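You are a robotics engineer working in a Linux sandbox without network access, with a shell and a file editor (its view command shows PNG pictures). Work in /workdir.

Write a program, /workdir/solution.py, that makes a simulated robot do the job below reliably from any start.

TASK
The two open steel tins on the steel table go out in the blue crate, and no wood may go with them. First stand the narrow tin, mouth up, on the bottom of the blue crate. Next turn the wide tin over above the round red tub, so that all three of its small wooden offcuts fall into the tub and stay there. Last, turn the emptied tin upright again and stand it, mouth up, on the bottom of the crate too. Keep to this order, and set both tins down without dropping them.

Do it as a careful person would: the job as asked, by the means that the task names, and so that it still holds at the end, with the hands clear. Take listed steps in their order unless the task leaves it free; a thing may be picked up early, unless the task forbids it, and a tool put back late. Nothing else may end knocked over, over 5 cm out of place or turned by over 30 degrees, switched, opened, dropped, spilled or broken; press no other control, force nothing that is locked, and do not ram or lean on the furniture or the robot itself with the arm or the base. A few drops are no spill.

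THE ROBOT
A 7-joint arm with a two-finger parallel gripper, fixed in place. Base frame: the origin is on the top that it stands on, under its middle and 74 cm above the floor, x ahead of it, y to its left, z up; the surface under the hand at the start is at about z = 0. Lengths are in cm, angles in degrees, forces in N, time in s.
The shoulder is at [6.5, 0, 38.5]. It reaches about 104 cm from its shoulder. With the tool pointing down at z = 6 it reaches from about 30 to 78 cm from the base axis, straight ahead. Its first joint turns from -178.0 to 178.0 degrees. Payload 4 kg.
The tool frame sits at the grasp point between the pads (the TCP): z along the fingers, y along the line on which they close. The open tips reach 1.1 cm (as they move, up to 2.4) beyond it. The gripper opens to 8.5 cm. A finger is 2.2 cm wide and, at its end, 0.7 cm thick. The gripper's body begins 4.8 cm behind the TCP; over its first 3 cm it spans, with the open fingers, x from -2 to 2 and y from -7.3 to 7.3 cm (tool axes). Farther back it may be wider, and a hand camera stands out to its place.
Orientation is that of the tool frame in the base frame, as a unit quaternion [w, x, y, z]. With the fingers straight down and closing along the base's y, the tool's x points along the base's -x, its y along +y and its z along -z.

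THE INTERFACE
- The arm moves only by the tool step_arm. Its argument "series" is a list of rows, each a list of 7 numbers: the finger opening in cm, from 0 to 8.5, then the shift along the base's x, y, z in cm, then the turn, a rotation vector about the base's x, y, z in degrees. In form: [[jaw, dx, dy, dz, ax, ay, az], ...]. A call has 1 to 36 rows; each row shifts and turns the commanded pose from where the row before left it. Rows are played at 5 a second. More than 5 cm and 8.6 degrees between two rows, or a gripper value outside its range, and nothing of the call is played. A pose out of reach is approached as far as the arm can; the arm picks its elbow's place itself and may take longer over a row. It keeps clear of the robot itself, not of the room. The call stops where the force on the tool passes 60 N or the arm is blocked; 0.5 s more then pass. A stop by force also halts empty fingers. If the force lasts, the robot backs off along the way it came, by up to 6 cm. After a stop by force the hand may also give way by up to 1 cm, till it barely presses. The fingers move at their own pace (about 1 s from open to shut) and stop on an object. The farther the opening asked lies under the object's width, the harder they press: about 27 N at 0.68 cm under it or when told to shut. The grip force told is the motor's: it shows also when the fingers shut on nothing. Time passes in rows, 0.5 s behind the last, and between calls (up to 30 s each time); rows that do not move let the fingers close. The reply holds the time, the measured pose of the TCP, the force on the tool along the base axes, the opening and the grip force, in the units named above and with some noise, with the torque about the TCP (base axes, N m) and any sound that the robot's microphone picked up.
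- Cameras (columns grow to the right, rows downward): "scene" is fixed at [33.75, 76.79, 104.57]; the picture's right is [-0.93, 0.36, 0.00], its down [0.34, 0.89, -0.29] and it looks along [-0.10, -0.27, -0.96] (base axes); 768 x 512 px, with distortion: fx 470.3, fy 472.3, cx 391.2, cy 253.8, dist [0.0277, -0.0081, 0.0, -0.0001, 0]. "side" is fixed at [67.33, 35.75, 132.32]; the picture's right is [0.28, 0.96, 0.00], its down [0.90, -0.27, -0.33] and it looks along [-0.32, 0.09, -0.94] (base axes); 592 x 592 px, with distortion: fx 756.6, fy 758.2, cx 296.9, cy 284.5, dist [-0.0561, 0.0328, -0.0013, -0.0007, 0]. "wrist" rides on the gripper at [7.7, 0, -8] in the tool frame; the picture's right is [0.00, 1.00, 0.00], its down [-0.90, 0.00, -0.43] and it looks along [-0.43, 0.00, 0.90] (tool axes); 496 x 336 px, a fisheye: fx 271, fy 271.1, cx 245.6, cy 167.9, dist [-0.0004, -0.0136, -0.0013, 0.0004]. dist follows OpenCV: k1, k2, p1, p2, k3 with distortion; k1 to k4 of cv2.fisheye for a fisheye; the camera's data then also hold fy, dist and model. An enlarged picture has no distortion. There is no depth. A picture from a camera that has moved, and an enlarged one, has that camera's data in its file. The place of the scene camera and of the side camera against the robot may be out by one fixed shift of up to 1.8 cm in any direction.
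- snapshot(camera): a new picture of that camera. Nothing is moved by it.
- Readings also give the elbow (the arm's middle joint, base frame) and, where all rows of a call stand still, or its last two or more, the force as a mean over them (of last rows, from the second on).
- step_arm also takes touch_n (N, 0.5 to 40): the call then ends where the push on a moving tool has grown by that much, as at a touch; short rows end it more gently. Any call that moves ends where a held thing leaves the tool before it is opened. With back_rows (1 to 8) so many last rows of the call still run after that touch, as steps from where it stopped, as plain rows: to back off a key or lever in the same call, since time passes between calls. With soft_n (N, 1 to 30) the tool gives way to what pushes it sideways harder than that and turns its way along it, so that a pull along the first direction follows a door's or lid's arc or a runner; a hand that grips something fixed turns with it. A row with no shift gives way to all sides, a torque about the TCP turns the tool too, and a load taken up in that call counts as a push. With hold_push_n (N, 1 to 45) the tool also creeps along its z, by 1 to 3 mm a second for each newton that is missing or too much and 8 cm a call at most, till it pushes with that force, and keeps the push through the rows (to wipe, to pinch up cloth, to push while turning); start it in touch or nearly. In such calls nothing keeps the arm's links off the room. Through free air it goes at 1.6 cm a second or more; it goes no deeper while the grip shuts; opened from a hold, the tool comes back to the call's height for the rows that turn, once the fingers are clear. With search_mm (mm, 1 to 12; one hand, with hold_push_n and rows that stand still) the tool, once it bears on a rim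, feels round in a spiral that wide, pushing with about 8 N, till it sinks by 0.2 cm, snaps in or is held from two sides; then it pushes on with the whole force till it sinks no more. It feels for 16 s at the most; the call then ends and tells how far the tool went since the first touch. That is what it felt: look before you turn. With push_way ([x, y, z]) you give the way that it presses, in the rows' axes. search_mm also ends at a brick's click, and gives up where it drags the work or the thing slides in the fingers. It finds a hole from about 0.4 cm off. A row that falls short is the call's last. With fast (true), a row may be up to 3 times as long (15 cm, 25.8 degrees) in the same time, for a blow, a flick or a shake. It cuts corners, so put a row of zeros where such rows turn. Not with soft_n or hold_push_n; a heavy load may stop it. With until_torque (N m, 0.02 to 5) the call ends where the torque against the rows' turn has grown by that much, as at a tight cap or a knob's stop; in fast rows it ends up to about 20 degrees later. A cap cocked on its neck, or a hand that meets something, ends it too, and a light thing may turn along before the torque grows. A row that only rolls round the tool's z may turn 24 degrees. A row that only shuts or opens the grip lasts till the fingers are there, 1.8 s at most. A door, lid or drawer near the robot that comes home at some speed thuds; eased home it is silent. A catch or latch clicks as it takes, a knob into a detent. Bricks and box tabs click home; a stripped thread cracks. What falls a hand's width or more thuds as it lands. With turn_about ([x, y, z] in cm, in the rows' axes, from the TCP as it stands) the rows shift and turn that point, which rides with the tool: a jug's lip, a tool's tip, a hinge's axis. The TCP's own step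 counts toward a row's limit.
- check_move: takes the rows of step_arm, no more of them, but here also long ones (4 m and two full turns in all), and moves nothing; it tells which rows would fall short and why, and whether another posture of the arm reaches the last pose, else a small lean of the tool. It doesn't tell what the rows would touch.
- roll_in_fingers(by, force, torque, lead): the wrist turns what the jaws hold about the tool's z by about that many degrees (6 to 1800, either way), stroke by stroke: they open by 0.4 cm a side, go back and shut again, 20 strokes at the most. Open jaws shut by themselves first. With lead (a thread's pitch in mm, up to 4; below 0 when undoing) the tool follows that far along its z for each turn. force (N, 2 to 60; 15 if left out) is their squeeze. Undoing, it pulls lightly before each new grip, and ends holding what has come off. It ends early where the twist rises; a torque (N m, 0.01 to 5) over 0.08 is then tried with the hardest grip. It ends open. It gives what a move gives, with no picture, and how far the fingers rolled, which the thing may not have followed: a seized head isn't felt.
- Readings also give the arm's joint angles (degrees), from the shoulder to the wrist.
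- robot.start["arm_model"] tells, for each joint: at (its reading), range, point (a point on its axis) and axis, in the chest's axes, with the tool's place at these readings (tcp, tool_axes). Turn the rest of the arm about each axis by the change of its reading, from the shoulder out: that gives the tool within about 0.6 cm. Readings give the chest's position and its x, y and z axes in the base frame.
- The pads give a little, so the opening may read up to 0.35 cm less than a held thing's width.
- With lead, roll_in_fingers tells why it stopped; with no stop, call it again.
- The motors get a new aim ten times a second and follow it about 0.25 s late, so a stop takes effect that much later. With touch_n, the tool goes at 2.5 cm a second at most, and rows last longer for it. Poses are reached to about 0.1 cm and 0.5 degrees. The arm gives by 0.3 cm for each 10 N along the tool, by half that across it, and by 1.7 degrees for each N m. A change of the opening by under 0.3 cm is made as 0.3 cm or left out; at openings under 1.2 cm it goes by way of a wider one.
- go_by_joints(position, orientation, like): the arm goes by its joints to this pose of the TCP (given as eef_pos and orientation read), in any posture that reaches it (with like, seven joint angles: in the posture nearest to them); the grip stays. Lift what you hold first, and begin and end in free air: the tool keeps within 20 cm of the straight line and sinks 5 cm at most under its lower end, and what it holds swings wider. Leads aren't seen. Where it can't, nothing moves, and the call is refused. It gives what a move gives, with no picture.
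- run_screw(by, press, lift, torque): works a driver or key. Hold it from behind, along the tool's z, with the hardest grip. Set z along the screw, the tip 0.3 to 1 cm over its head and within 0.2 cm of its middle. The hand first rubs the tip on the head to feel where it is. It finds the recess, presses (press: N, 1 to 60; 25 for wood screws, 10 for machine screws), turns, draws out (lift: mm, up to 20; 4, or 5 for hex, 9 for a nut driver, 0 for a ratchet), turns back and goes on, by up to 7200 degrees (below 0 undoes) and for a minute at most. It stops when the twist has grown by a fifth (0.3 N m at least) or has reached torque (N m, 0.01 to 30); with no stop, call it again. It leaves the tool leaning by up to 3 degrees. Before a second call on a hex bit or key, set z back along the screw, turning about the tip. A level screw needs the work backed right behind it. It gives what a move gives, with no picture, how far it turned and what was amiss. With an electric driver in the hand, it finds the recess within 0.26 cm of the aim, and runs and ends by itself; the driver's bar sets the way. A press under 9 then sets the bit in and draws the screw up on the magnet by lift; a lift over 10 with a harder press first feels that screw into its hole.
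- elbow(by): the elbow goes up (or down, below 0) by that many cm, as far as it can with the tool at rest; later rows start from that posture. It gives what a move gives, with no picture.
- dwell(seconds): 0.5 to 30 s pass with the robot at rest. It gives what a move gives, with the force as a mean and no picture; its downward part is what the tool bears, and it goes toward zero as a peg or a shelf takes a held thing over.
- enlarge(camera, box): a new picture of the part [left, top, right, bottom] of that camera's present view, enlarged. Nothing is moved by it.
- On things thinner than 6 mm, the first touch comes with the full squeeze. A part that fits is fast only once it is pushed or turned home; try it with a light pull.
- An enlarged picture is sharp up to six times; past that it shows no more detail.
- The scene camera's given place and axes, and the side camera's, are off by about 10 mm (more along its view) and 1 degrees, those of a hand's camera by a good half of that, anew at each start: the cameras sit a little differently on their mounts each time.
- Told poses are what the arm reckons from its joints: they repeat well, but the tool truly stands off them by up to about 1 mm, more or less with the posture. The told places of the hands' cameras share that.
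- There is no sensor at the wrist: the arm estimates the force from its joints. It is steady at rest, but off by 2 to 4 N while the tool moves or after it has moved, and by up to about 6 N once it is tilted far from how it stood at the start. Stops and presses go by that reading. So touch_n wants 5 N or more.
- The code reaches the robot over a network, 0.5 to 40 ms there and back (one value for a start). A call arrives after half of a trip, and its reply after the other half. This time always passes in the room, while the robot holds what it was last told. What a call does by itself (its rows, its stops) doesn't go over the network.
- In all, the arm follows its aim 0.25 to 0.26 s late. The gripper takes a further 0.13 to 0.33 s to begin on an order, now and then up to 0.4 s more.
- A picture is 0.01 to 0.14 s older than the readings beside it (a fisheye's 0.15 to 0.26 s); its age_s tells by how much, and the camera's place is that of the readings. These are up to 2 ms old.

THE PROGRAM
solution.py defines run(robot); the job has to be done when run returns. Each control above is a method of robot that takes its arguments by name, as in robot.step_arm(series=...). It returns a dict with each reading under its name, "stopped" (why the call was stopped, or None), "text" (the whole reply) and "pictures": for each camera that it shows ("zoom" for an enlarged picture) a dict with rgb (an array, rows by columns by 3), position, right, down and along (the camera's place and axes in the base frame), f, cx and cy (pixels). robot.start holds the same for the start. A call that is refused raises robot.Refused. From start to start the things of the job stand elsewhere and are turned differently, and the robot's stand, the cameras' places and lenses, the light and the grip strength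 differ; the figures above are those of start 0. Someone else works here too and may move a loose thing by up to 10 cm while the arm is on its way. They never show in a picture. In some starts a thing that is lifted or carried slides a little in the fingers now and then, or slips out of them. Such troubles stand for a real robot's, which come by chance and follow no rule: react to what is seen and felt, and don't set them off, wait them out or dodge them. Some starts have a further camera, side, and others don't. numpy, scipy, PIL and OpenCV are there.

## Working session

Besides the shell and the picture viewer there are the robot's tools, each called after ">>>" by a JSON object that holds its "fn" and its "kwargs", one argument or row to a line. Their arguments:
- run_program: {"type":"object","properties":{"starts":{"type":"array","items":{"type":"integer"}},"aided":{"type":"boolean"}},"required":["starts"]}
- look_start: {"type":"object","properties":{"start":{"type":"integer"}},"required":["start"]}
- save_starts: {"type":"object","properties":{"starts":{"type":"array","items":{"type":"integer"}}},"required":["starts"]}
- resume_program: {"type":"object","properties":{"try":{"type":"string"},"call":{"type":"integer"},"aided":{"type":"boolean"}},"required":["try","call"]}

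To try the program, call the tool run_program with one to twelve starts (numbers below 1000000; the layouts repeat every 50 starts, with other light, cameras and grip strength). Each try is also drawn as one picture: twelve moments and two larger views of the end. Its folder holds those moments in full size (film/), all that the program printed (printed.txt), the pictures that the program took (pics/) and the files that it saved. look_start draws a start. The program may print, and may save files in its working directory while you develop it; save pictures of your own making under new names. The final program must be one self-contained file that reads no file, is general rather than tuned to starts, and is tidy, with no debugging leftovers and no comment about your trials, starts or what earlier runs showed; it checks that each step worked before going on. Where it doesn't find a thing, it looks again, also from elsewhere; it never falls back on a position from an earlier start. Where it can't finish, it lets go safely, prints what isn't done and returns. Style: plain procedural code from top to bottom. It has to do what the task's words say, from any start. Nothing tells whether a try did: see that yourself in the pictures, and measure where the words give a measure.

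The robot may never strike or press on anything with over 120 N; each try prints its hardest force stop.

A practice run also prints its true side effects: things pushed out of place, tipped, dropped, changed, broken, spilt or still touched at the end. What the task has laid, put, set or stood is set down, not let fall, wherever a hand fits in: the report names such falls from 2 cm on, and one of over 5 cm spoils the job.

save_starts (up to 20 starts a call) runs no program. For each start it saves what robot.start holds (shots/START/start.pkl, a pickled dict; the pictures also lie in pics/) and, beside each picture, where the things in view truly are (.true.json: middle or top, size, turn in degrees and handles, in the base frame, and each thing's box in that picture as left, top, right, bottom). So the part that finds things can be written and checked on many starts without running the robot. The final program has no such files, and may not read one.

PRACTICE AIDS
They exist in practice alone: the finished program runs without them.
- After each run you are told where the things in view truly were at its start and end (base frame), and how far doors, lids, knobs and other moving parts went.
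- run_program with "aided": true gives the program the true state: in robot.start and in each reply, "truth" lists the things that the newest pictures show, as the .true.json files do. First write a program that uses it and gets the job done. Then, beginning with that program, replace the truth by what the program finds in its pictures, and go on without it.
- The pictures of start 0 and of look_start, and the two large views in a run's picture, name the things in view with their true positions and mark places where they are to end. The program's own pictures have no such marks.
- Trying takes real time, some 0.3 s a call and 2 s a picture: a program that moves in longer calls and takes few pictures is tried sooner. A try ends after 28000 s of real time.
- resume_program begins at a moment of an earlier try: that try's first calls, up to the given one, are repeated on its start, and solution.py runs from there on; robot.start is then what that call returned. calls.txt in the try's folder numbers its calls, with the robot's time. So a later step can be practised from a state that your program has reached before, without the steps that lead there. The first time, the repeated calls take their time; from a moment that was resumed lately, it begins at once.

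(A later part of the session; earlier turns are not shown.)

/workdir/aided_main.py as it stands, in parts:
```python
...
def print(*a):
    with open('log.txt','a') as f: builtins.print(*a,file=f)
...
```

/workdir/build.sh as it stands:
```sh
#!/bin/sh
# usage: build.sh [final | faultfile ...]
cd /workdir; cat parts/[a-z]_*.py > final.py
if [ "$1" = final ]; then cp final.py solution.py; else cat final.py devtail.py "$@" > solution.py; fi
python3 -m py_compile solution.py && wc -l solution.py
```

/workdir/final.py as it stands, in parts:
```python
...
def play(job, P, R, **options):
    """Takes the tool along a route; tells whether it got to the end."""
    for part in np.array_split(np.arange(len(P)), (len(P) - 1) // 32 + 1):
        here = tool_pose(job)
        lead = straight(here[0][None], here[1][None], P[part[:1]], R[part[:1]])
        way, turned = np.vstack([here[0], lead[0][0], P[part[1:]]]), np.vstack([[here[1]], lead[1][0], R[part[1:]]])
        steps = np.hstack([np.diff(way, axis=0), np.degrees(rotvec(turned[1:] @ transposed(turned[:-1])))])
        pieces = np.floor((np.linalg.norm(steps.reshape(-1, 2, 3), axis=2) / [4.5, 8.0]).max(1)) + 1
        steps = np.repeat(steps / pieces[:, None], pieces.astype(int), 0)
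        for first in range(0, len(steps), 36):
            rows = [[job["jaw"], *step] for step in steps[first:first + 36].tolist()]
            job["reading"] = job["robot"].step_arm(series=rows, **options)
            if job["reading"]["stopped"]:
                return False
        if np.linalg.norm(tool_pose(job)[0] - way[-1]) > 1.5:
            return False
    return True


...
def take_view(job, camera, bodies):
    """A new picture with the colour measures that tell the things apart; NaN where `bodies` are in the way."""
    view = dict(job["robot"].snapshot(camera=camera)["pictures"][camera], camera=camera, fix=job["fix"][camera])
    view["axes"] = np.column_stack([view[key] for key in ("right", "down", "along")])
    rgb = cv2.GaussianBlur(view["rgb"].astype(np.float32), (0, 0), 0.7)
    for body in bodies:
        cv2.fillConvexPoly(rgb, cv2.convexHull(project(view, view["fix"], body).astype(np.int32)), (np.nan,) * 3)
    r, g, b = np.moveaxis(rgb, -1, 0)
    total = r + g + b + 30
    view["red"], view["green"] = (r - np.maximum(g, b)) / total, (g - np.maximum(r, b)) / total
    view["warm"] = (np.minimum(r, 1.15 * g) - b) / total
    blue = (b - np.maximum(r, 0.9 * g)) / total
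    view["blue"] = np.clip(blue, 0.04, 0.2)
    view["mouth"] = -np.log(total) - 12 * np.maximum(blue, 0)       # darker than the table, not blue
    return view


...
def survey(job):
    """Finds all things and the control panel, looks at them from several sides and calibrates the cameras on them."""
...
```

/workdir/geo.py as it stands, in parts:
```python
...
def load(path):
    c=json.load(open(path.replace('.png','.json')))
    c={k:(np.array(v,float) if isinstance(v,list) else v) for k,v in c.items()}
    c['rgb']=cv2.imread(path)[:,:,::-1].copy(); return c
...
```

>>> {"fn": "run_program", "kwargs": {
  "starts": [98,148,7048,52398,99,3149,92,97,95,96]
}}

```text
start 98: the program ran to its end; ended at 206 s after 155 calls; force stops 0; side effects: none; picture: runs/025_start98/film.png
truly, at the start (base frame, cm): screw tin middle [49.5, 41.7, 4.5], turned 71.0 degrees; good crate top [42.0, 86.0, 1.2], turned -90.0 degrees; offcut tin middle [17.8, 75.4, 3.8], turned -81.0 degrees; red kit tub middle [0.5, 65.5, 2.5], turned 135.0 degrees; beech offcut middle [15.7, 75.6, 1.1], turned -81.0 degrees; beech offcut middle [17.8, 75.4, 1.1], turned -81.0 degrees; beech offcut middle [20.0, 75.2, 1.1], turned -81.0 degrees; lane A step key middle [34.0, 29.5, 9.5], slid to -0.0 (shut 0.0, open 0.5); lane B step key middle [34.0, 22.5, 9.5], slid to -0.0 (shut 0.0, open 0.5); main switch middle [43.5, 27.0, 10.0], turned to 90.0 degrees (shut 0.0, open 90.0); lane C step key middle [34.0, 15.5, 9.5], slid to -0.0 (shut 0.0, open 0.5); mode switch middle [42.8, 12.5, 9.9], turned to 0.0 degrees (shut 0.0, open 60.0); lane D step key middle [34.0, 8.5, 9.5], slid to -0.0 (shut 0.0, open 0.5); reset key middle [41.4, 4.8, 9.5], slid to -0.0 (shut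 0.0, open 0.5); side conveyor step key middle [34.0, 1.5, 9.5], slid to -0.0 (shut 0.0, open 0.5)
truly, at the end (base frame, cm): screw tin middle [40.2, 89.1, 5.7], turned -169.0 degrees; good crate top [42.0, 86.0, 1.2], turned -90.0 degrees; offcut tin middle [48.2, 77.2, 5.0], turned -141.0 degrees; red kit tub middle [0.4, 65.3, 2.5], turned 135.0 degrees; beech offcut middle [3.2, 63.9, 2.4], turned 129.0 degrees; beech offcut middle [0.1, 66.0, 1.1], turned 14.0 degrees; beech offcut middle [1.3, 62.2, 2.4], turned -24.0 degrees; blue crate middle [42.0, 86.0, 8.5], turned -90.0 degrees
truly, parts that move: lane A step key slides from 0 (shut) to 5 (open) mm: -0 at the start, -0 to -0 on the way, -0 at the end; lane B step key slides from 0 (shut) to 5 (open) mm: -0 at the start, -0 to -0 on the way, -0 at the end; main switch turns from 0 (shut) to 90 (open) degrees: 90 at the start, 90 to 90 on the way, 90 at the end; lane C step key slides from 0 (shut) to 5 (open) mm: -0 at the start, -0 to -0 on the way, -0 at the end; mode switch turns from 0 (shut) to 60 (open) degrees: 0 at the start, 0 to 0 on the way, 0 at the end; lane D step key slides from 0 (shut) to 5 (open) mm: -0 at the start, -0 to -0 on the way, -0 at the end; reset key slides from 0 (shut) to 5 (open) mm: -0 at the start, -0 to -0 on the way, -0 at the end; side conveyor step key slides from 0 (shut) to 5 (open) mm: -0 at the start, -0 to -0 on the way, -0 at the end
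Done.

start 148: the program ran to its end; ended at 199 s after 145 calls; force stops 0; side effects: none; picture: runs/025_start148/film.png
truly, at the start (base frame, cm): screw tin middle [49.5, 41.7, 4.5], turned 71.0 degrees; good crate top [42.0, 86.0, 1.2], turned -90.0 degrees; offcut tin middle [17.8, 75.4, 3.8], turned -81.0 degrees; red kit tub middle [0.5, 65.5, 2.5], turned 135.0 degrees; beech offcut middle [15.7, 75.6, 1.1], turned -81.0 degrees; beech offcut middle [17.8, 75.4, 1.1], turned -81.0 degrees; beech offcut middle [20.0, 75.2, 1.1], turned -81.0 degrees
truly, at the end (base frame, cm): screw tin middle [40.3, 89.3, 5.7], turned 167.0 degrees; good crate top [42.0, 86.0, 1.2], turned -90.0 degrees; offcut tin middle [47.0, 77.3, 5.0], turned -166.0 degrees; red kit tub middle [0.6, 65.4, 2.5], turned 135.0 degrees; beech offcut middle [2.5, 63.5, 1.3], turned 94.0 degrees; beech offcut middle [1.1, 66.7, 1.3], turned -133.0 degrees; beech offcut middle [0.6, 62.8, 1.3], turned -81.0 degrees; blue crate middle [42.0, 86.0, 8.5], turned -90.0 degrees
truly, parts that move: main switch turns from 0 (shut) to 90 (open) degrees: 90 at the start, 90 to 90 on the way, 90 at the end; lane A step key slides from 0 (shut) to 5 (open) mm: -0 at the start, -0 to -0 on the way, -0 at the end; lane B step key slides from 0 (shut) to 5 (open) mm: -0 at the start, -0 to -0 on the way, -0 at the end; lane C step key slides from 0 (shut) to 5 (open) mm: -0 at the start, -0 to -0 on the way, -0 at the end; mode switch turns from 0 (shut) to 60 (open) degrees: 0 at the start, 0 to 0 on the way, 0 at the end; lane D step key slides from 0 (shut) to 5 (open) mm: -0 at the start, -0 to -0 on the way, -0 at the end; reset key slides from 0 (shut) to 5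 (open) mm: -0 at the start, -0 to -0 on the way, -0 at the end; side conveyor step key slides from 0 (shut) to 5 (open) mm: -0 at the start, -0 to -0 on the way, -0 at the end
Done.

start 7048: the program ran to its end; ended at 328 s after 358 calls; force stops 0; side effects: none; picture: runs/025_start7048/film.png
truly, at the start (base frame, cm): screw tin middle [49.5, 41.7, 4.5], turned 71.0 degrees; good crate top [42.0, 86.0, 1.2], turned -90.0 degrees; offcut tin middle [17.8, 75.4, 3.8], turned -81.0 degrees; red kit tub middle [0.5, 65.5, 2.5], turned 135.0 degrees; beech offcut middle [15.7, 75.6, 1.1], turned -81.0 degrees; beech offcut middle [17.8, 75.4, 1.1], turned -81.0 degrees; beech offcut middle [20.0, 75.2, 1.1], turned -81.0 degrees
truly, at the end (base frame, cm): screw tin middle [49.5, 41.7, 4.5], turned 71.0 degrees; good crate top [42.0, 86.0, 1.2], turned -90.0 degrees; offcut tin middle [17.8, 75.4, 3.8], turned -81.0 degrees; red kit tub middle [0.5, 65.5, 2.5], turned 135.0 degrees; beech offcut middle [15.7, 75.6, 1.1], turned -81.0 degrees; beech offcut middle [17.8, 75.4, 1.1], turned -81.0 degrees; beech offcut middle [20.0, 75.2, 1.1], turned -81.0 degrees
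Breaking off: too many attempts with the narrow tin have failed
Breaking off: too many attempts with the narrow tin have failed
Not done: the narrow tin does not stand in the crate; the wide tin does not stand in the crate; the wide tin is not emptied.

start 52398: the program ran to its end; ended at 188 s after 145 calls; force stops 0; side effects: none; picture: runs/025_start52398/film.png
truly, at the start (base frame, cm): screw tin middle [49.5, 41.7, 4.5], turned 71.0 degrees; good crate top [42.0, 86.0, 1.2], turned -90.0 degrees; offcut tin middle [17.8, 75.4, 3.8], turned -81.0 degrees; red kit tub middle [0.5, 65.5, 2.5], turned 135.0 degrees; beech offcut middle [15.7, 75.6, 1.1], turned -81.0 degrees; beech offcut middle [17.8, 75.4, 1.1], turned -81.0 degrees; beech offcut middle [20.0, 75.2, 1.1], turned -81.0 degrees; lane A step key middle [34.0, 29.5, 9.5], slid to -0.0 (shut 0.0, open 0.5); lane B step key middle [34.0, 22.5, 9.5], slid to -0.0 (shut 0.0, open 0.5); main switch middle [43.5, 27.0, 10.0], turned to 90.0 degrees (shut 0.0, open 90.0); lane C step key middle [34.0, 15.5, 9.5], slid to -0.0 (shut 0.0, open 0.5); lane D step key middle [34.0, 8.5, 9.5], slid to -0.0 (shut 0.0, open 0.5); mode switch middle [42.8, 12.5, 9.9], turned to 0.0 degrees (shut 0.0, open 60.0)
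truly, at the end (base frame, cm): screw tin middle [48.1, 83.6, 5.7], turned 134.0 degrees; good crate top [42.0, 86.0, 1.2], turned -90.0 degrees; offcut tin middle [35.0, 85.0, 5.0], turned -70.0 degrees; red kit tub middle [0.6, 65.4, 2.5], turned 135.0 degrees; beech offcut middle [1.9, 64.0, 2.4], turned 94.0 degrees; beech offcut middle [1.4, 67.2, 1.1], turned -158.0 degrees; beech offcut middle [-1.3, 62.4, 2.4], turned 117.0 degrees; blue crate middle [42.0, 86.0, 8.5], turned -90.0 degrees
truly, parts that move: lane A step key slides from 0 (shut) to 5 (open) mm: -0 at the start, -0 to -0 on the way, -0 at the end; lane B step key slides from 0 (shut) to 5 (open) mm: -0 at the start, -0 to -0 on the way, -0 at the end; main switch turns from 0 (shut) to 90 (open) degrees: 90 at the start, 90 to 90 on the way, 90 at the end; lane C step key slides from 0 (shut) to 5 (open) mm: -0 at the start, -0 to -0 on the way, -0 at the end; lane D step key slides from 0 (shut) to 5 (open) mm: -0 at the start, -0 to -0 on the way, -0 at the end; mode switch turns from 0 (shut) to 60 (open) degrees: 0 at the start, 0 to 0 on the way, 0 at the end; reset key slides from 0 (shut) to 5 (open) mm: -0 at the start, -0 to -0 on the way, -0 at the end; side conveyor step key slides from 0 (shut) to 5 (open) mm: -0 at the start, -0 to -0 on the way, -0 at the end
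Done.

start 99: the program ran to its end; ended at 201 s after 145 calls; force stops 0; side effects: none; picture: runs/025_start99/film.png
truly, at the start (base frame, cm): screw tin middle [68.5, -6.4, 4.5], turned 75.0 degrees; good crate top [85.3, 40.7, 1.2], turned -132.0 degrees; offcut tin middle [44.3, 19.6, 3.8], turned 165.0 degrees; red kit tub middle [37.4, 37.4, 2.5], turned 84.0 degrees; beech offcut middle [45.4, 21.5, 1.1], turned 165.0 degrees; beech offcut middle [44.3, 19.6, 1.1], turned 165.0 degrees; beech offcut middle [43.3, 17.7, 1.1], turned 165.0 degrees; main switch middle [49.9, -11.7, 10.0], turned to 90.0 degrees (shut 0.0, open 90.0); lane A step key middle [44.9, -3.2, 9.5], slid to -0.0 (shut 0.0, open 0.5); lane B step key middle [40.0, -8.1, 9.5], slid to -0.0 (shut 0.0, open 0.5); lane C step key middle [35.0, -13.1, 9.5], slid to -0.0 (shut 0.0, open 0.5); mode switch middle [39.1, -21.4, 9.9], turned to 0.0 degrees (shut 0.0, open 60.0); lane D step key middle [30.1, -18.0, 9.5], slid to -0.0 (shut 0.0, open 0.5); reset key middle [32.7, -25.9, 9.5], slid to -0.0 (shut 0.0, open 0.5); side conveyor step key middle [25.1, -23.0, 9.5], slid to -0.0 (shut 0.0, open 0.5); stop button middle [29.0, -32.5, 11.5], slid to 0.0 (shut 0.0, open 0.8)
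truly, at the end (base frame, cm): screw tin middle [85.6, 33.5, 5.7], turned -165.0 degrees; good crate top [85.3, 40.7, 1.2], turned -132.0 degrees; offcut tin middle [89.1, 43.0, 5.0], turned 59.0 degrees; red kit tub middle [37.7, 36.8, 2.5], turned 83.0 degrees; beech offcut middle [35.9, 34.7, 1.3], turned 111.0 degrees; beech offcut middle [39.1, 34.6, 1.1], turned -57.0 degrees; beech offcut middle [41.3, 35.6, 2.6], turned -58.0 degrees; blue crate middle [85.3, 40.7, 8.5], turned -132.0 degrees
truly, parts that move: main switch turns from 0 (shut) to 90 (open) degrees: 90 at the start, 90 to 90 on the way, 90 at the end; lane A step key slides from 0 (shut) to 5 (open) mm: -0 at the start, -0 to -0 on the way, -0 at the end; lane B step key slides from 0 (shut) to 5 (open) mm: -0 at the start, -0 to -0 on the way, -0 at the end; lane C step key slides from 0 (shut) to 5 (open) mm: -0 at the start, -0 to -0 on the way, -0 at the end; mode switch turns from 0 (shut) to 60 (open) degrees: 0 at the start, 0 to 0 on the way, 0 at the end; lane D step key slides from 0 (shut) to 5 (open) mm: -0 at the start, -0 to -0 on the way, -0 at the end; reset key slides from 0 (shut) to 5 (open) mm: -0 at the start, -0 to -0 on the way, -0 at the end; side conveyor step key slides from 0 (shut) to 5 (open) mm: -0 at the start, -0 to -0 on the way, -0 at the end
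Done.

start 3149: the program ran to its end; ended at 200 s after 146 calls; force stops 0; side effects: none; picture: runs/025_start3149/film.png
truly, at the start (base frame, cm): screw tin middle [68.5, -6.4, 4.5], turned 75.0 degrees; good crate top [85.3, 40.7, 1.2], turned -132.0 degrees; offcut tin middle [44.3, 19.6, 3.8], turned 165.0 degrees; red kit tub middle [37.4, 37.4, 2.5], turned 84.0 degrees; beech offcut middle [45.4, 21.5, 1.1], turned 165.0 degrees; beech offcut middle [44.3, 19.6, 1.1], turned 165.0 degrees; beech offcut middle [43.3, 17.7, 1.1], turned 165.0 degrees; mode switch middle [39.1, -21.4, 9.9], turned to 0.0 degrees (shut 0.0, open 60.0); lane C step key middle [35.0, -13.1, 9.5], slid to -0.0 (shut 0.0, open 0.5); lane B step key middle [40.0, -8.1, 9.5], slid to -0.0 (shut 0.0, open 0.5); main switch middle [49.9, -11.7, 10.0], turned to 90.0 degrees (shut 0.0, open 90.0); lane D step key middle [30.1, -18.0, 9.5], slid to -0.0 (shut 0.0, open 0.5); reset key middle [32.7, -25.9, 9.5], slid to -0.0 (shut 0.0, open 0.5); lane A step key middle [44.9, -3.2, 9.5], slid to -0.0 (shut 0.0, open 0.5); side conveyor step key middle [25.1, -23.0, 9.5], slid to -0.0 (shut 0.0, open 0.5); stop button middle [29.0, -32.5, 11.5], slid to 0.0 (shut 0.0, open 0.8)
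truly, at the end (base frame, cm): screw tin middle [85.6, 33.7, 5.7], turned 147.0 degrees; good crate top [85.3, 40.7, 1.2], turned -132.0 degrees; offcut tin middle [85.2, 50.5, 5.0], turned -88.0 degrees; red kit tub middle [37.4, 37.5, 2.5], turned 84.0 degrees; beech offcut middle [35.1, 36.9, 1.3], turned 107.0 degrees; beech offcut middle [38.3, 39.8, 1.1], turned 43.0 degrees; beech offcut middle [41.4, 37.7, 2.5], turned 160.0 degrees; blue crate middle [85.3, 40.7, 8.5], turned -132.0 degrees
truly, parts that move: mode switch turns from 0 (shut) to 60 (open) degrees: 0 at the start, 0 to 0 on the way, 0 at the end; lane C step key slides from 0 (shut) to 5 (open) mm: -0 at the start, -0 to -0 on the way, -0 at the end; lane B step key slides from 0 (shut) to 5 (open) mm: -0 at the start, -0 to -0 on the way, -0 at the end; main switch turns from 0 (shut) to 90 (open) degrees: 90 at the start, 90 to 90 on the way, 90 at the end; lane D step key slides from 0 (shut) to 5 (open) mm: -0 at the start, -0 to -0 on the way, -0 at the end; reset key slides from 0 (shut) to 5 (open) mm: -0 at the start, -0 to -0 on the way, -0 at the end; lane A step key slides from 0 (shut) to 5 (open) mm: -0 at the start, -0 to -0 on the way, -0 at the end; side conveyor step key slides from 0 (shut) to 5 (open) mm: -0 at the start, -0 to -0 on the way, -0 at the end
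Done.

start 92: the program ran to its end; ended at 198 s after 144 calls; force stops 0; side effects: none; picture: runs/025_start92/film.png
truly, at the start (base frame, cm): screw tin middle [65.6, -9.7, 4.5], turned -104.0 degrees; good crate top [76.4, 17.0, 1.2], turned -135.0 degrees; offcut tin middle [39.1, -0.8, 3.8], turned -138.0 degrees; red kit tub middle [46.7, 35.6, 2.5], turned -75.0 degrees; beech offcut middle [38.1, 1.1, 1.1], turned -138.0 degrees; beech offcut middle [39.1, -0.8, 1.1], turned -138.0 degrees; beech offcut middle [40.1, -2.7, 1.1], turned -138.0 degrees; lane A step key middle [30.8, -17.3, 9.5], slid to -0.0 (shut 0.0, open 0.5); main switch middle [35.7, -25.8, 10.0], turned to 90.0 degrees (shut 0.0, open 90.0); blue crate middle [76.4, 17.0, 8.5], turned -135.0 degrees; lane B step key middle [25.8, -22.3, 9.5], slid to -0.0 (shut 0.0, open 0.5)
truly, at the end (base frame, cm): screw tin middle [68.1, 15.9, 5.7], turned -67.0 degrees; good crate top [76.4, 17.0, 1.2], turned -135.0 degrees; offcut tin middle [80.5, 25.3, 5.0], turned 163.0 degrees; red kit tub middle [46.7, 35.6, 2.5], turned -76.0 degrees; beech offcut middle [44.4, 33.4, 2.4], turned 22.0 degrees; beech offcut middle [45.7, 36.6, 1.3], turned -67.0 degrees; beech offcut middle [43.3, 36.2, 1.3], turned -94.0 degrees; blue crate middle [76.4, 17.0, 8.5], turned -135.0 degrees
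truly, parts that move: lane A step key slides from 0 (shut) to 5 (open) mm: -0 at the start, -0 to -0 on the way, -0 at the end; main switch turns from 0 (shut) to 90 (open) degrees: 90 at the start, 90 to 90 on the way, 90 at the end; lane B step key slides from 0 (shut) to 5 (open) mm: -0 at the start, -0 to -0 on the way, -0 at the end; lane C step key slides from 0 (shut) to 5 (open) mm: -0 at the start, -0 to -0 on the way, -0 at the end; mode switch turns from 0 (shut) to 60 (open) degrees: 0 at the start, 0 to 0 on the way, 0 at the end; lane D step key slides from 0 (shut) to 5 (open) mm: -0 at the start, -0 to -0 on the way, -0 at the end; walking beam slides from 0 (shut) to 67 (open) mm: 0 at the start, 0 to 0 on the way, 0 at the end
Done.

start 97: the program ran to its end; ended at 200 s after 146 calls; force stops 0; side effects: none; picture: runs/025_start97/film.png
truly, at the start (base frame, cm): screw tin middle [60.4, -17.7, 4.5], turned -39.0 degrees; good crate top [74.3, 30.8, 1.2], turned -15.0 degrees; offcut tin middle [40.6, 4.8, 3.8], turned -68.0 degrees; red kit tub middle [29.5, 31.8, 2.5], turned -44.0 degrees; beech offcut middle [38.5, 4.5, 1.1], turned -68.0 degrees; beech offcut middle [40.6, 4.8, 1.1], turned -68.0 degrees; beech offcut middle [42.7, 5.1, 1.1], turned -68.0 degrees; lane A step key middle [37.8, -10.2, 9.5], slid to -0.0 (shut 0.0, open 0.5); main switch middle [42.8, -18.7, 10.0], turned to 90.0 degrees (shut 0.0, open 90.0); lane B step key middle [32.9, -15.2, 9.5], slid to -0.0 (shut 0.0, open 0.5); lane C step key middle [27.9, -20.1, 9.5], slid to -0.0 (shut 0.0, open 0.5); mode switch middle [32.0, -28.5, 9.9], turned to 0.0 degrees (shut 0.0, open 60.0)
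truly, at the end (base frame, cm): screw tin middle [85.0, 26.2, 5.7], turned 56.0 degrees; good crate top [74.3, 30.8, 1.2], turned -15.0 degrees; offcut tin middle [67.4, 38.0, 5.0], turned 63.0 degrees; red kit tub middle [29.3, 31.9, 2.5], turned -44.0 degrees; beech offcut middle [31.8, 34.0, 1.3], turned -44.0 degrees; beech offcut middle [31.8, 31.0, 1.1], turned 5.0 degrees; beech offcut middle [28.5, 35.9, 2.6], turned 33.0 degrees; blue crate middle [74.3, 30.8, 8.5], turned -15.0 degrees
truly, parts that move: lane A step key slides from 0 (shut) to 5 (open) mm: -0 at the start, -0 to -0 on the way, -0 at the end; main switch turns from 0 (shut) to 90 (open) degrees: 90 at the start, 90 to 90 on the way, 90 at the end; lane B step key slides from 0 (shut) to 5 (open) mm: -0 at the start, -0 to -0 on the way, -0 at the end; lane C step key slides from 0 (shut) to 5 (open) mm: -0 at the start, -0 to -0 on the way, -0 at the end; mode switch turns from 0 (shut) to 60 (open) degrees: 0 at the start, 0 to 0 on the way, 0 at the end; lane D step key slides from 0 (shut) to 5 (open) mm: -0 at the start, -0 to -0 on the way, -0 at the end; reset key slides from 0 (shut) to 5 (open) mm: -0 at the start, -0 to -0 on the way, -0 at the end; side conveyor step key slides from 0 (shut) to 5 (open) mm: -0 at the start, -0 to -0 on the way, -0 at the end
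Done.

start 95: the program ran to its end; ended at 203 s after 146 calls; force stops 0; side effects: none; picture: runs/025_start95/film.png
truly, at the start (base frame, cm): screw tin middle [75.0, 53.9, 4.5], turned 1.0 degrees; good crate top [41.4, 32.8, 1.2], turned 0.0 degrees; offcut tin middle [70.3, 27.9, 3.8], turned -21.0 degrees; red kit tub middle [51.6, 5.3, 2.5], turned 45.0 degrees; beech offcut middle [69.1, 26.1, 1.1], turned -21.0 degrees; beech offcut middle [70.3, 27.9, 1.1], turned -21.0 degrees; beech offcut middle [71.5, 29.7, 1.1], turned -21.0 degrees
truly, at the end (base frame, cm): screw tin middle [29.7, 29.2, 5.7], turned 169.0 degrees; good crate top [41.4, 32.8, 1.2], turned 0.0 degrees; offcut tin middle [47.5, 36.6, 5.0], turned 110.0 degrees; red kit tub middle [51.7, 5.1, 2.5], turned 45.0 degrees; beech offcut middle [48.8, 5.0, 1.9], turned 4.0 degrees; beech offcut middle [52.6, 4.2, 1.1], turned 17.0 degrees; beech offcut middle [52.6, 2.0, 1.3], turned -158.0 degrees; blue crate middle [41.4, 32.8, 8.5], turned 0.0 degrees; short beech rail middle [16.1, 31.8, 0.9], turned 88.0 degrees
truly, parts that move: lane A step key slides from 0 (shut) to 5 (open) mm: -0 at the start, -0 to -0 on the way, -0 at the end; main switch turns from 0 (shut) to 90 (open) degrees: 90 at the start, 90 to 90 on the way, 90 at the end; lane B step key slides from 0 (shut) to 5 (open) mm: -0 at the start, -0 to -0 on the way, -0 at the end; mode switch turns from 0 (shut) to 60 (open) degrees: 0 at the start, 0 to 0 on the way, 0 at the end; lane C step key slides from 0 (shut) to 5 (open) mm: -0 at the start, -0 to -0 on the way, -0 at the end
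Done.

start 96: the program ran to its end; ended at 207 s after 147 calls; force stops 0; side effects: none; picture: runs/025_start96/film.png
truly, at the start (base frame, cm): screw tin middle [85.4, 26.3, 4.5], turned 66.0 degrees; good crate top [41.3, 26.2, 1.2], turned 91.0 degrees; offcut tin middle [70.5, 22.2, 3.8], turned -95.0 degrees; red kit tub middle [50.4, -6.1, 2.5], turned -173.0 degrees; beech offcut middle [68.5, 22.9, 1.1], turned -95.0 degrees; beech offcut middle [70.5, 22.2, 1.1], turned -95.0 degrees; beech offcut middle [72.5, 21.5, 1.1], turned -95.0 degrees; blue crate middle [41.3, 26.2, 8.5], turned 91.0 degrees
truly, at the end (base frame, cm): screw tin middle [38.1, 37.3, 5.7], turned 150.0 degrees; good crate top [41.3, 26.2, 1.2], turned 91.0 degrees; offcut tin middle [43.1, 25.7, 5.0], turned -45.0 degrees; red kit tub middle [49.9, -6.4, 2.5], turned -174.0 degrees; beech offcut middle [52.1, -8.5, 1.1], turned 45.0 degrees; beech offcut middle [48.4, -7.1, 1.1], turned 168.0 degrees; beech offcut middle [49.7, -4.0, 1.1], turned 61.0 degrees; blue crate middle [41.3, 26.2, 8.5], turned 91.0 degrees; short beech rail middle [16.1, 31.8, 0.9], turned 88.0 degrees
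truly, parts that move: lane A step key slides from 0 (shut) to 5 (open) mm: -0 at the start, -0 to -0 on the way, -0 at the end; lane B step key slides from 0 (shut) to 5 (open) mm: -0 at the start, -0 to -0 on the way, -0 at the end; main switch turns from 0 (shut) to 90 (open) degrees: 90 at the start, 90 to 90 on the way, 90 at the end; lane C step key slides from 0 (shut) to 5 (open) mm: -0 at the start, -0 to -0 on the way, -0 at the end; mode switch turns from 0 (shut) to 60 (open) degrees: 0 at the start, 0 to 0 on the way, 0 at the end; lane D step key slides from 0 (shut) to 5 (open) mm: -0 at the start, -0 to -0 on the way, -0 at the end; reset key slides from 0 (shut) to 5 (open) mm: -0 at the start, -0 to -0 on the way, -0 at the end; side conveyor step key slides from 0 (shut) to 5 (open) mm: -0 at the start, -0 to -0 on the way, -0 at the end
Done.
```

View /workdir/runs/025_start7048/film.png

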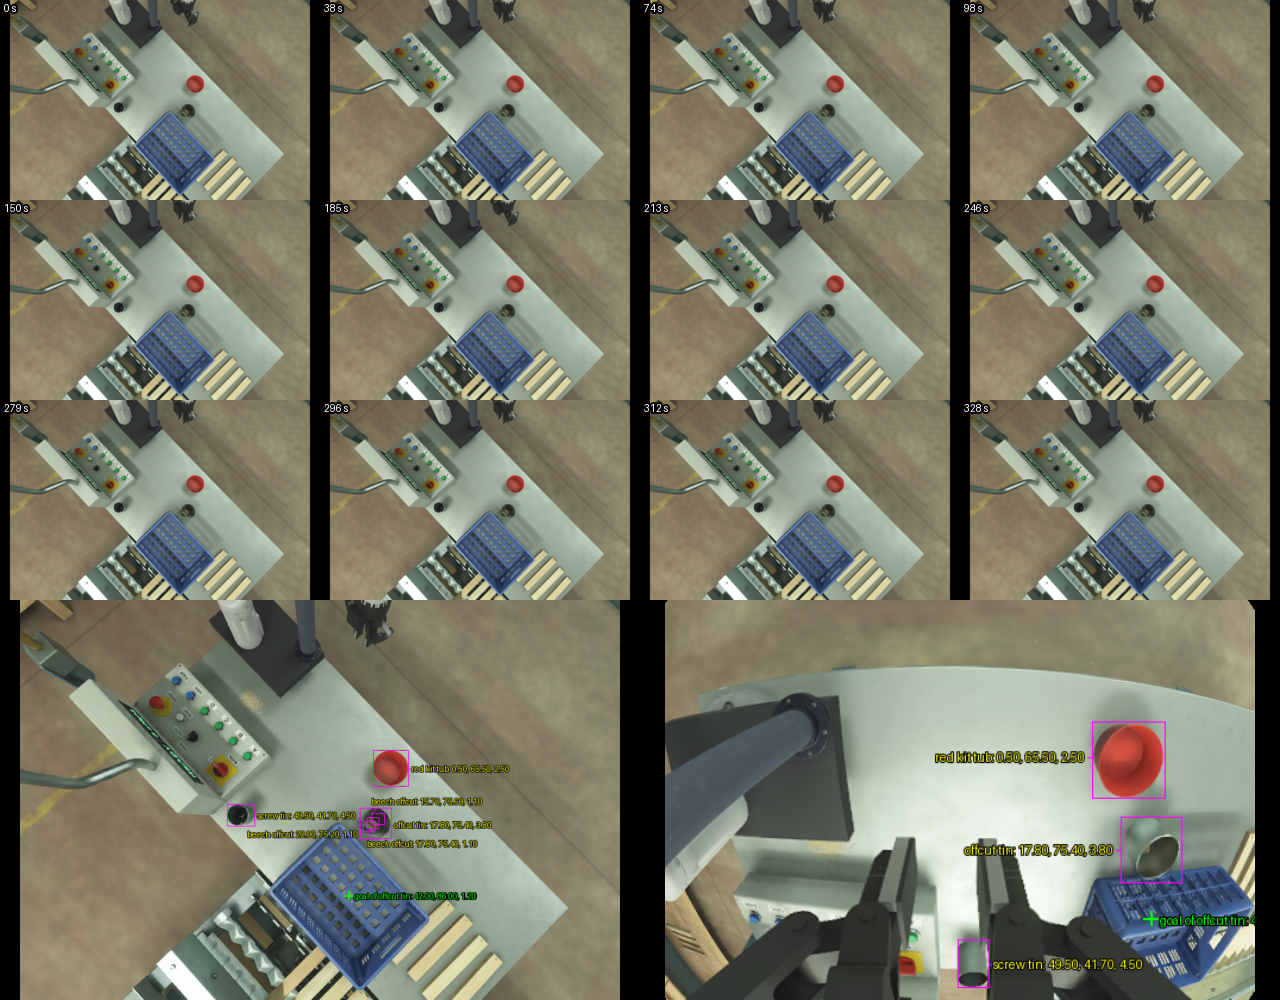

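```bash
cd /workdir && awk '{printf "%s:%s:%s ", $1,$2,$4}' runs/025_start7048/calls.txt | sed 's/snapshot/S/g; s/step_arm/M/g; s/dwell/d/g' | sed -E 's/[0-9]+:[0-9.]+:S //g'; echo; ./build.sh
```

```text
1:1.1:d 5:10.2:M 6:11.2:d 10:13.0:M 11:14.0:d 15:15.8:M 16:16.9:d 20:18.6:M 21:19.6:d 25:21.5:M 26:22.5:d 30:25.0:d 34:26.6:elbow 35:30.9:M 36:31.9:d 40:33.7:elbow 41:37.0:M 42:38.0:d 46:39.7:elbow 47:43.0:M 48:44.0:d 52:45.9:elbow 53:49.3:M 54:50.3:d 58:52.0:elbow 59:55.2:M 60:56.2:d 64:58.0:elbow 65:61.4:M 66:62.4:d 70:64.3:elbow 71:67.6:M 72:68.6:d 76:70.3:elbow 77:73.5:M 78:74.5:d 82:76.2:elbow 83:79.4:M 84:80.4:d 88:82.1:elbow 89:85.2:M 90:86.2:d 94:87.9:elbow 95:91.0:M 96:92.0:d 100:93.7:elbow 101:96.8:M 102:97.8:d 106:99.3:elbow 107:102.3:M 108:103.4:d 112:105.2:elbow 113:108.5:M 114:109.5:d 118:111.2:elbow 119:114.2:M 120:115.2:d 124:116.9:elbow 125:120.4:M 126:121.4:d 130:123.2:elbow 131:126.4:M 132:127.4:d 136:129.1:elbow 137:132.0:M 138:133.0:d 142:134.8:elbow 143:138.1:M 144:139.1:d 148:140.7:elbow 149:143.7:M 150:144.7:d 154:146.3:elbow 155:149.2:M 156:150.2:d 160:151.8:elbow 161:154.7:M 162:155.7:d 166:157.3:elbow 167:160.1:M 168:161.1:d 172:162.7:elbow 173:165.8:M 174:166.8:d 178:168.4:elbow 179:171.4:M 180:172.4:d 184:175.4:M 185:176.4:d 189:178.1:M 190:179.2:d 194:180.8:M 195:181.9:d 199:183.6:M 200:184.6:d 204:186.4:M 205:187.4:d 209:189.7:d 213:191.4:elbow 214:195.3:M 215:196.3:d 219:198.0:elbow 220:201.1:M 221:202.1:d 225:203.8:elbow 226:206.5:M 227:207.6:d 231:209.1:elbow 232:211.7:M 233:212.8:d 237:214.3:elbow 238:217.2:M 239:218.2:d 243:219.9:elbow 244:223.1:M 245:224.1:d 249:225.7:elbow 250:228.8:M 251:229.8:d 255:231.5:elbow 256:234.6:M 257:235.6:d 261:237.2:elbow 262:240.0:M 263:241.0:d 267:242.6:elbow 268:245.4:M 269:246.4:d 273:248.0:elbow 274:250.8:M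 275:251.9:d 279:253.5:elbow 280:256.2:M 281:257.2:d 285:258.7:elbow 286:261.5:M 287:262.6:d 291:264.2:elbow 292:267.2:M 293:268.2:d 297:269.9:elbow 298:272.7:M 299:273.7:d 303:275.4:elbow 304:278.2:M 305:279.2:d 309:280.8:elbow 310:283.6:M 311:284.6:d 315:286.2:elbow 316:289.0:M 317:290.1:d 321:291.7:elbow 322:294.6:M 323:295.6:d 327:297.1:elbow 328:299.8:M 329:300.8:d 333:302.5:elbow 334:305.6:M 335:306.6:d 339:308.4:elbow 340:311.2:M 341:312.2:d 345:314.0:elbow 346:317.0:M 347:318.0:d 351:319.7:elbow 352:322.6:M 353:323.6:d 357:325.3:elbow 358:328.3:M 
1269 solution.py
```

```bash
cd /workdir && cat > f_short.py <<'E'

def do_job(job): survey(job)
E
./build.sh f_short.py
```

```text
1271 solution.py
```

>>> {"fn": "run_program", "kwargs": {
  "starts": [7048]
}}

```text
start 7048: the program ran to its end; ended at 20 s after 29 calls; force stops 0; side effects: none; picture: runs/026_start7048/film.png
truly, at the start (base frame, cm): screw tin middle [49.5, 41.7, 4.5], turned 71.0 degrees; good crate top [42.0, 86.0, 1.2], turned -90.0 degrees; offcut tin middle [17.8, 75.4, 3.8], turned -81.0 degrees; red kit tub middle [0.5, 65.5, 2.5], turned 135.0 degrees; beech offcut middle [15.7, 75.6, 1.1], turned -81.0 degrees; beech offcut middle [17.8, 75.4, 1.1], turned -81.0 degrees; beech offcut middle [20.0, 75.2, 1.1], turned -81.0 degrees
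truly, at the end (base frame, cm): screw tin middle [49.5, 41.7, 4.5], turned 71.0 degrees; good crate top [42.0, 86.0, 1.2], turned -90.0 degrees; offcut tin middle [17.8, 75.4, 3.8], turned -81.0 degrees; red kit tub middle [0.5, 65.5, 2.5], turned 135.0 degrees; beech offcut middle [15.7, 75.6, 1.1], turned -81.0 degrees; beech offcut middle [17.8, 75.4, 1.1], turned -81.0 degrees; beech offcut middle [20.0, 75.2, 1.1], turned -81.0 degrees
Not done: the narrow tin does not stand in the crate; the wide tin does not stand in the crate; the wide tin is not emptied.
```

```bash
cd /workdir && cut -c1-260 runs/026_start7048/log.txt; python3 - <<'E'
import pickle,numpy as np
L=pickle.load(open('runs/026_start7048/log.pkl','rb'))
s=L['start']; print({k:s[k] for k in('eef_pos','orientation','joint angles','elbow')})
for n,k,r in L['log']:
    if n=='step_arm': print(len(k['series']),np.round(k['series'][:3],1)); print(r['text'][:900]); print()
E
python3 - <<'E'
import pickle,numpy as np,glob,re
L=pickle.load(open('/workdir/layouts.pkl','rb'))
print([(i,np.round(s['eef_pos']).astype(int).tolist(),round(s['joint angles'][0])) for i,(s,w) in L.items()])
E
```

```text
 survey
  look 6.4s moved inf | cr sc 1.00/1.0 [41.9, 85.6, -90.0] | tu si 0.79/1.0 [0.7, 67.6, 0.0] | na sc 0.81/1.0 [49.8, 41.0, 0.0] | wi wr 0.62/1.0 [17.9, 74.8, 0.0]
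  note_panel 0.1s (np.True_, array([ 34.2 ,  28.6 , -89.82]))
  search
  note_panel 0.1s (np.True_, array([ 34.2 ,  28.6 , -89.82]))
  >5 step_ t8 n27 [-6.4 37.1 40.9] [ 87  14 -27  92   6  76  65] F [0 0 0] o 8.52  
  look 0.7s moved 0.0 | cr sc 1.00/1.0 [41.9, 85.6, -90.0] | tu si 0.78/1.0 [0.7, 67.6, 0.0] | na sc 0.79/1.0 [49.8, 41.0, 0.0] | wi wr 0.60/1.0 [17.9, 74.8, 0.0]
  >10 step_ t11 n16 [-6.4 37.1 40.9] [ 87  14 -27  92   6  76  65] F [0 0 0] o 8.52  
  look 0.7s moved 0.0 | cr sc 1.00/1.0 [41.9, 85.6, -90.0] | tu si 0.78/1.0 [0.7, 67.6, 0.0] | na sc 0.80/1.0 [49.8, 41.0, 0.0] | wi wr 0.60/1.0 [17.9, 74.8, 0.0]
  >15 step_ t14 n16 [-6.4 37.1 40.9] [ 87  14 -27  92   6  76  65] F [0 0 0] o 8.52  
  look 0.7s moved 0.0 | cr sc 1.00/1.0 [41.9, 85.6, -90.0] | tu si 0.78/1.0 [0.7, 67.6, 0.0] | na sc 0.80/1.0 [49.8, 41.0, 0.0] | wi wr 0.61/1.0 [17.9, 74.8, 0.0]
  >20 step_ t17 n18 [-6.4 37.1 40.9] [ 87  14 -27  92   6  76  65] F [0 0 0] o 8.52  
  look 0.7s moved 0.0 | cr sc 1.00/1.0 [41.9, 85.6, -90.0] | tu si 0.78/1.0 [0.7, 67.6, 0.0] | na sc 0.79/1.0 [49.8, 41.0, 0.0] | wi wr 0.63/1.0 [17.9, 74.8, 0.0]
  >25 step_ t19 n24 [-6.4 37.1 40.9] [ 87  14 -27  92   6  76  65] F [0 0 0] o 8.52  
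  look 0.7s moved 0.0 | cr sc 1.00/1.0 [41.9, 85.6, -90.0] | tu si 0.78/1.0 [0.7, 67.6, 0.0] | na sc 0.79/1.0 [49.8, 41.0, 0.0] | wi wr 0.63/1.0 [17.9, 74.8, 0.0]
  calibrate 0.4s True n26 {'scene': [-0.0, 5.2, -1.3, 2.5, 0.2, 0.4], 'wrist': [-0.3, -0.1, -0.5, -0.8, 0.8, -0.3], 'side': [-2.0, 1.1, -1.0, 1.5, 0.9, -0.1]}
  note_panel 0.3s (np.True_, array([ 34.32,  27.96, -90.15]))
{'eef_pos': [-6.42, 37.1, 40.93], 'orientation': [0.0, 0.0, 1.0, 0.0], 'joint angles': [87.2, 13.8, -26.9, 91.8, 6.4, 76.0, 65.0], 'elbow': [7.11, 9.72, 79.39]}
27 [[ 8.5  0.   0.   0.   0.   0.   0. ]
 [ 8.5  0.6  1.9 -0.3  0.   1.2 -4.2]
 [ 8.5  0.7  1.9 -0.3  0.1  1.1 -4.2]]
time_s: 8.5
eef_pos: [-6.43, 37.1, 40.93]
orientation: [0.0, 0.0, 1.0, 0.0]
ft_force: [0.1, 0.4, 0.1]
ft_torque: [-0.06, 0.02, -0.01]
opening: 8.52
grasp_force: 0.2
joint angles: [87.2, 13.8, -26.9, 91.8, 6.4, 76.0, 65.0]
elbow: [7.11, 9.72, 79.39]
out of reach, approached as far as the arm can: row 2 (row 2: the arm would meet the robot's body; short by 2.1 cm and 4.0 degrees)
joints allow a turn about the tool's z of: [0.0, 0.0]
chest position: [0.02, 0.02, 38.47]
chest axes: [[1.0, 0.0, 0.0], [0.0, 1.0, 0.0], [0.0, 0.0, 1.0]]

16 [[ 8.5  0.   0.   0.   0.   0.   0. ]
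 [ 8.5  0.1  1.7 -0.5  0.   1.  -5.6]
 [ 8.5  0.2  1.7 -0.5  0.1  1.  -5.6]]
time_s: 11.2
eef_pos: [-6.43, 37.1, 40.93]
orientation: [0.0, 0.0, 1.0, 0.0]
ft_force: [0.0, 0.3, 0.1]
ft_torque: [-0.04, 0.0, 0.0]
opening: 8.52
grasp_force: 0.0
joint angles: [87.2, 13.8, -26.9, 91.8, 6.4, 76.0, 65.0]
elbow: [7.11, 9.72, 79.39]
out of reach, approached as far as the arm can: row 2 (row 2: the arm would meet the robot's body; short by 1.8 cm and 6.0 degrees)
joints allow a turn about the tool's z of: [0.0, 0.0]
chest position: [0.02, 0.02, 38.47]
chest axes: [[1.0, 0.0, 0.0], [0.0, 1.0, 0.0], [0.0, 0.0, 1.0]]

16 [[ 8.5  0.   0.   0.   0.   0.   0. ]
 [ 8.5  0.1  1.7 -1.7  0.   1.  -5.6]
 [ 8.5  0.2  1.7 -1.7  0.1  1.  -5.6]]
time_s: 13.9
eef_pos: [-6.43, 37.1, 40.93]
orientation: [0.0, 0.0, 1.0, 0.0]
ft_force: [0.0, 0.4, 0.1]
ft_torque: [-0.05, 0.01, 0.0]
opening: 8.52
grasp_force: 0.1
joint angles: [87.2, 13.8, -26.9, 91.8, 6.4, 76.0, 65.0]
elbow: [7.11, 9.72, 79.39]
out of reach, approached as far as the arm can: row 2 (row 2: the arm would meet the robot's body; short by 2.4 cm and 6.0 degrees)
joints allow a turn about the tool's z of: [0.0, 0.0]
chest position: [0.02, 0.02, 38.47]
chest axes: [[1.0, 0.0, 0.0], [0.0, 1.0, 0.0], [0.0, 0.0, 1.0]]

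18 [[ 8.5  0.   0.   0.   0.   0.   0. ]
 [ 8.5  0.6  2.2 -0.5  0.   0.9 -4.2]
 [ 8.5  0.7  2.1 -0.5  0.1  0.9 -4.2]]
time_s: 16.6
eef_pos: [-6.43, 37.1, 40.93]
orientation: [0.0, 0.0, 1.0, 0.0]
ft_force: [0.1, 0.4, 0.1]
ft_torque: [-0.05, 0.02, -0.01]
opening: 8.52
grasp_force: 0.1
joint angles: [87.2, 13.8, -26.9, 91.8, 6.4, 76.0, 65.0]
elbow: [7.11, 9.72, 79.39]
out of reach, approached as far as the arm can: row 2 (row 2: the arm would meet the robot's body; short by 2.3 cm and 4.0 degrees)
joints allow a turn about the tool's z of: [0.0, 0.0]
chest position: [0.02, 0.02, 38.47]
chest axes: [[1.0, 0.0, 0.0], [0.0, 1.0, 0.0], [0.0, 0.0, 1.0]]

24 [[ 8.5  0.   0.   0.   0.   0.   0. ]
 [ 8.5  1.7  1.2 -0.3  0.   0.7 -5.2]
 [ 8.5  1.8  1.2 -0.3  0.1  0.6 -5.2]]
time_s: 19.3
eef_pos: [-6.43, 37.1, 40.93]
orientation: [0.0, 0.0, 1.0, 0.0]
ft_force: [0.1, 0.3, 0.0]
ft_torque: [-0.04, 0.01, 0.0]
opening: 8.52
grasp_force: 0.1
joint angles: [87.2, 13.8, -26.9, 91.8, 6.4, 76.0, 65.0]
elbow: [7.11, 9.72, 79.39]
out of reach, approached as far as the arm can: row 2 (row 2: the arm would meet the robot's body; short by 2.1 cm and 5.0 degrees)
joints allow a turn about the tool's z of: [0.0, 0.0]
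chest position: [0.02, 0.02, 38.47]
chest axes: [[1.0, 0.0, 0.0], [0.0, 1.0, 0.0], [0.0, 0.0, 1.0]]

[(0, [8, 45, 40], 85), (1, [49, 18, 43], -1), (2, [14, 44, 44], 83), (3, [47, 10, 35], -22), (4, [42, -18, 40], -1), (5, [29, 36, 38], 54), (6, [43, 20, 43], -4), (7, [47, 28, 38], 24), (8, [43, 33, 42], 41), (9, [41, 30, 43], 36), (10, [44, -4, 39], -134), (11, [36, 30, 34], 38), (12, [25, 38, 41], 60), (13, [44, -12, 41], 3), (14, [40, 23, 43], 15), (15, [51, 19, 44], 2), (16, [23, 35, 35], 61), (17, [54, -2, 35], 27), (18, [52, -15, 35], 12), (19, [43, -15, 43], 18), (20, [25, 39, 43], 62), (21, [52, -17, 38], 7), (22, [22, 40, 37], 65), (23, [27, 33, 41], 54), (24, [16, 41, 36], 72), (25, [23, 42, 43], 70), (26, [51, -18, 35], 4), (27, [21, 37, 37], 63), (28, [53, 13, 40], -16), (29, [45, -12, 40], 9), (30, [47, 27, 33], 19), (31, [54, -9, 39], 14), (32, [35, 34, 37], 47), (33, [48, 23, 44], 17), (34, [26, 38, 43], 60), (35, [31, 28, 37], 42), (36, [42, 4, 41], -47), (37, [19, 42, 42], 68), (38, [46, 3, 43], -44), (39, [24, 39, 41], 63), (40, [45, 9, 41], -31), (41, [52, -16, 35], 8), (42, [29, 36, 34], 54), (43, [30, 32, 39], 49), (44, [46, 4, 42], -38), (45, [26, 33, 36], 54), (46, [43, 17, 37], -6), (47, [25, 39, 41], 62), (48, [30, 35, 35], 51), (49, [46, 10, 37], -25)]
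```

```bash
cd /workdir && cat > solution.py <<'E'
import numpy as np
def run(robot):
    def t(rows):
        r=robot.check_move(series=rows); return {k:v for k,v in r.items() if k not in('text','pictures')}, r['text'][:330].replace('\n',' | ')
    print(t([[8.5,0,0,0,0,0,0]]))
    for d in ([1,0,0],[2,0,0],[4,0,0],[10,0,0],[-2,0,0],[0,2,0],[0,4,0],[0,0,3],[0,0,-3],[2,1,0],[4,2,0],[20,10,0]):
        print(d,t([[8.5,*d,0,0,0]])[1])
    for by in (-5,5):
        r=robot.elbow(by=by); print('elbow',by,r['elbow'],r['joint angles'],r['text'][-300:])
    for pos,like in (([6,40,45],[90,15,0,100,0,50,0]),([26,35,45],[60,15,0,100,0,50,0])):
        try:
            r=robot.go_by_joints(position=pos,orientation=[0,0,1,0],like=like); print('gbj',r['text'][:400])
        except robot.Refused as e: print('refused',e)
E
```

```text
(no output)
```

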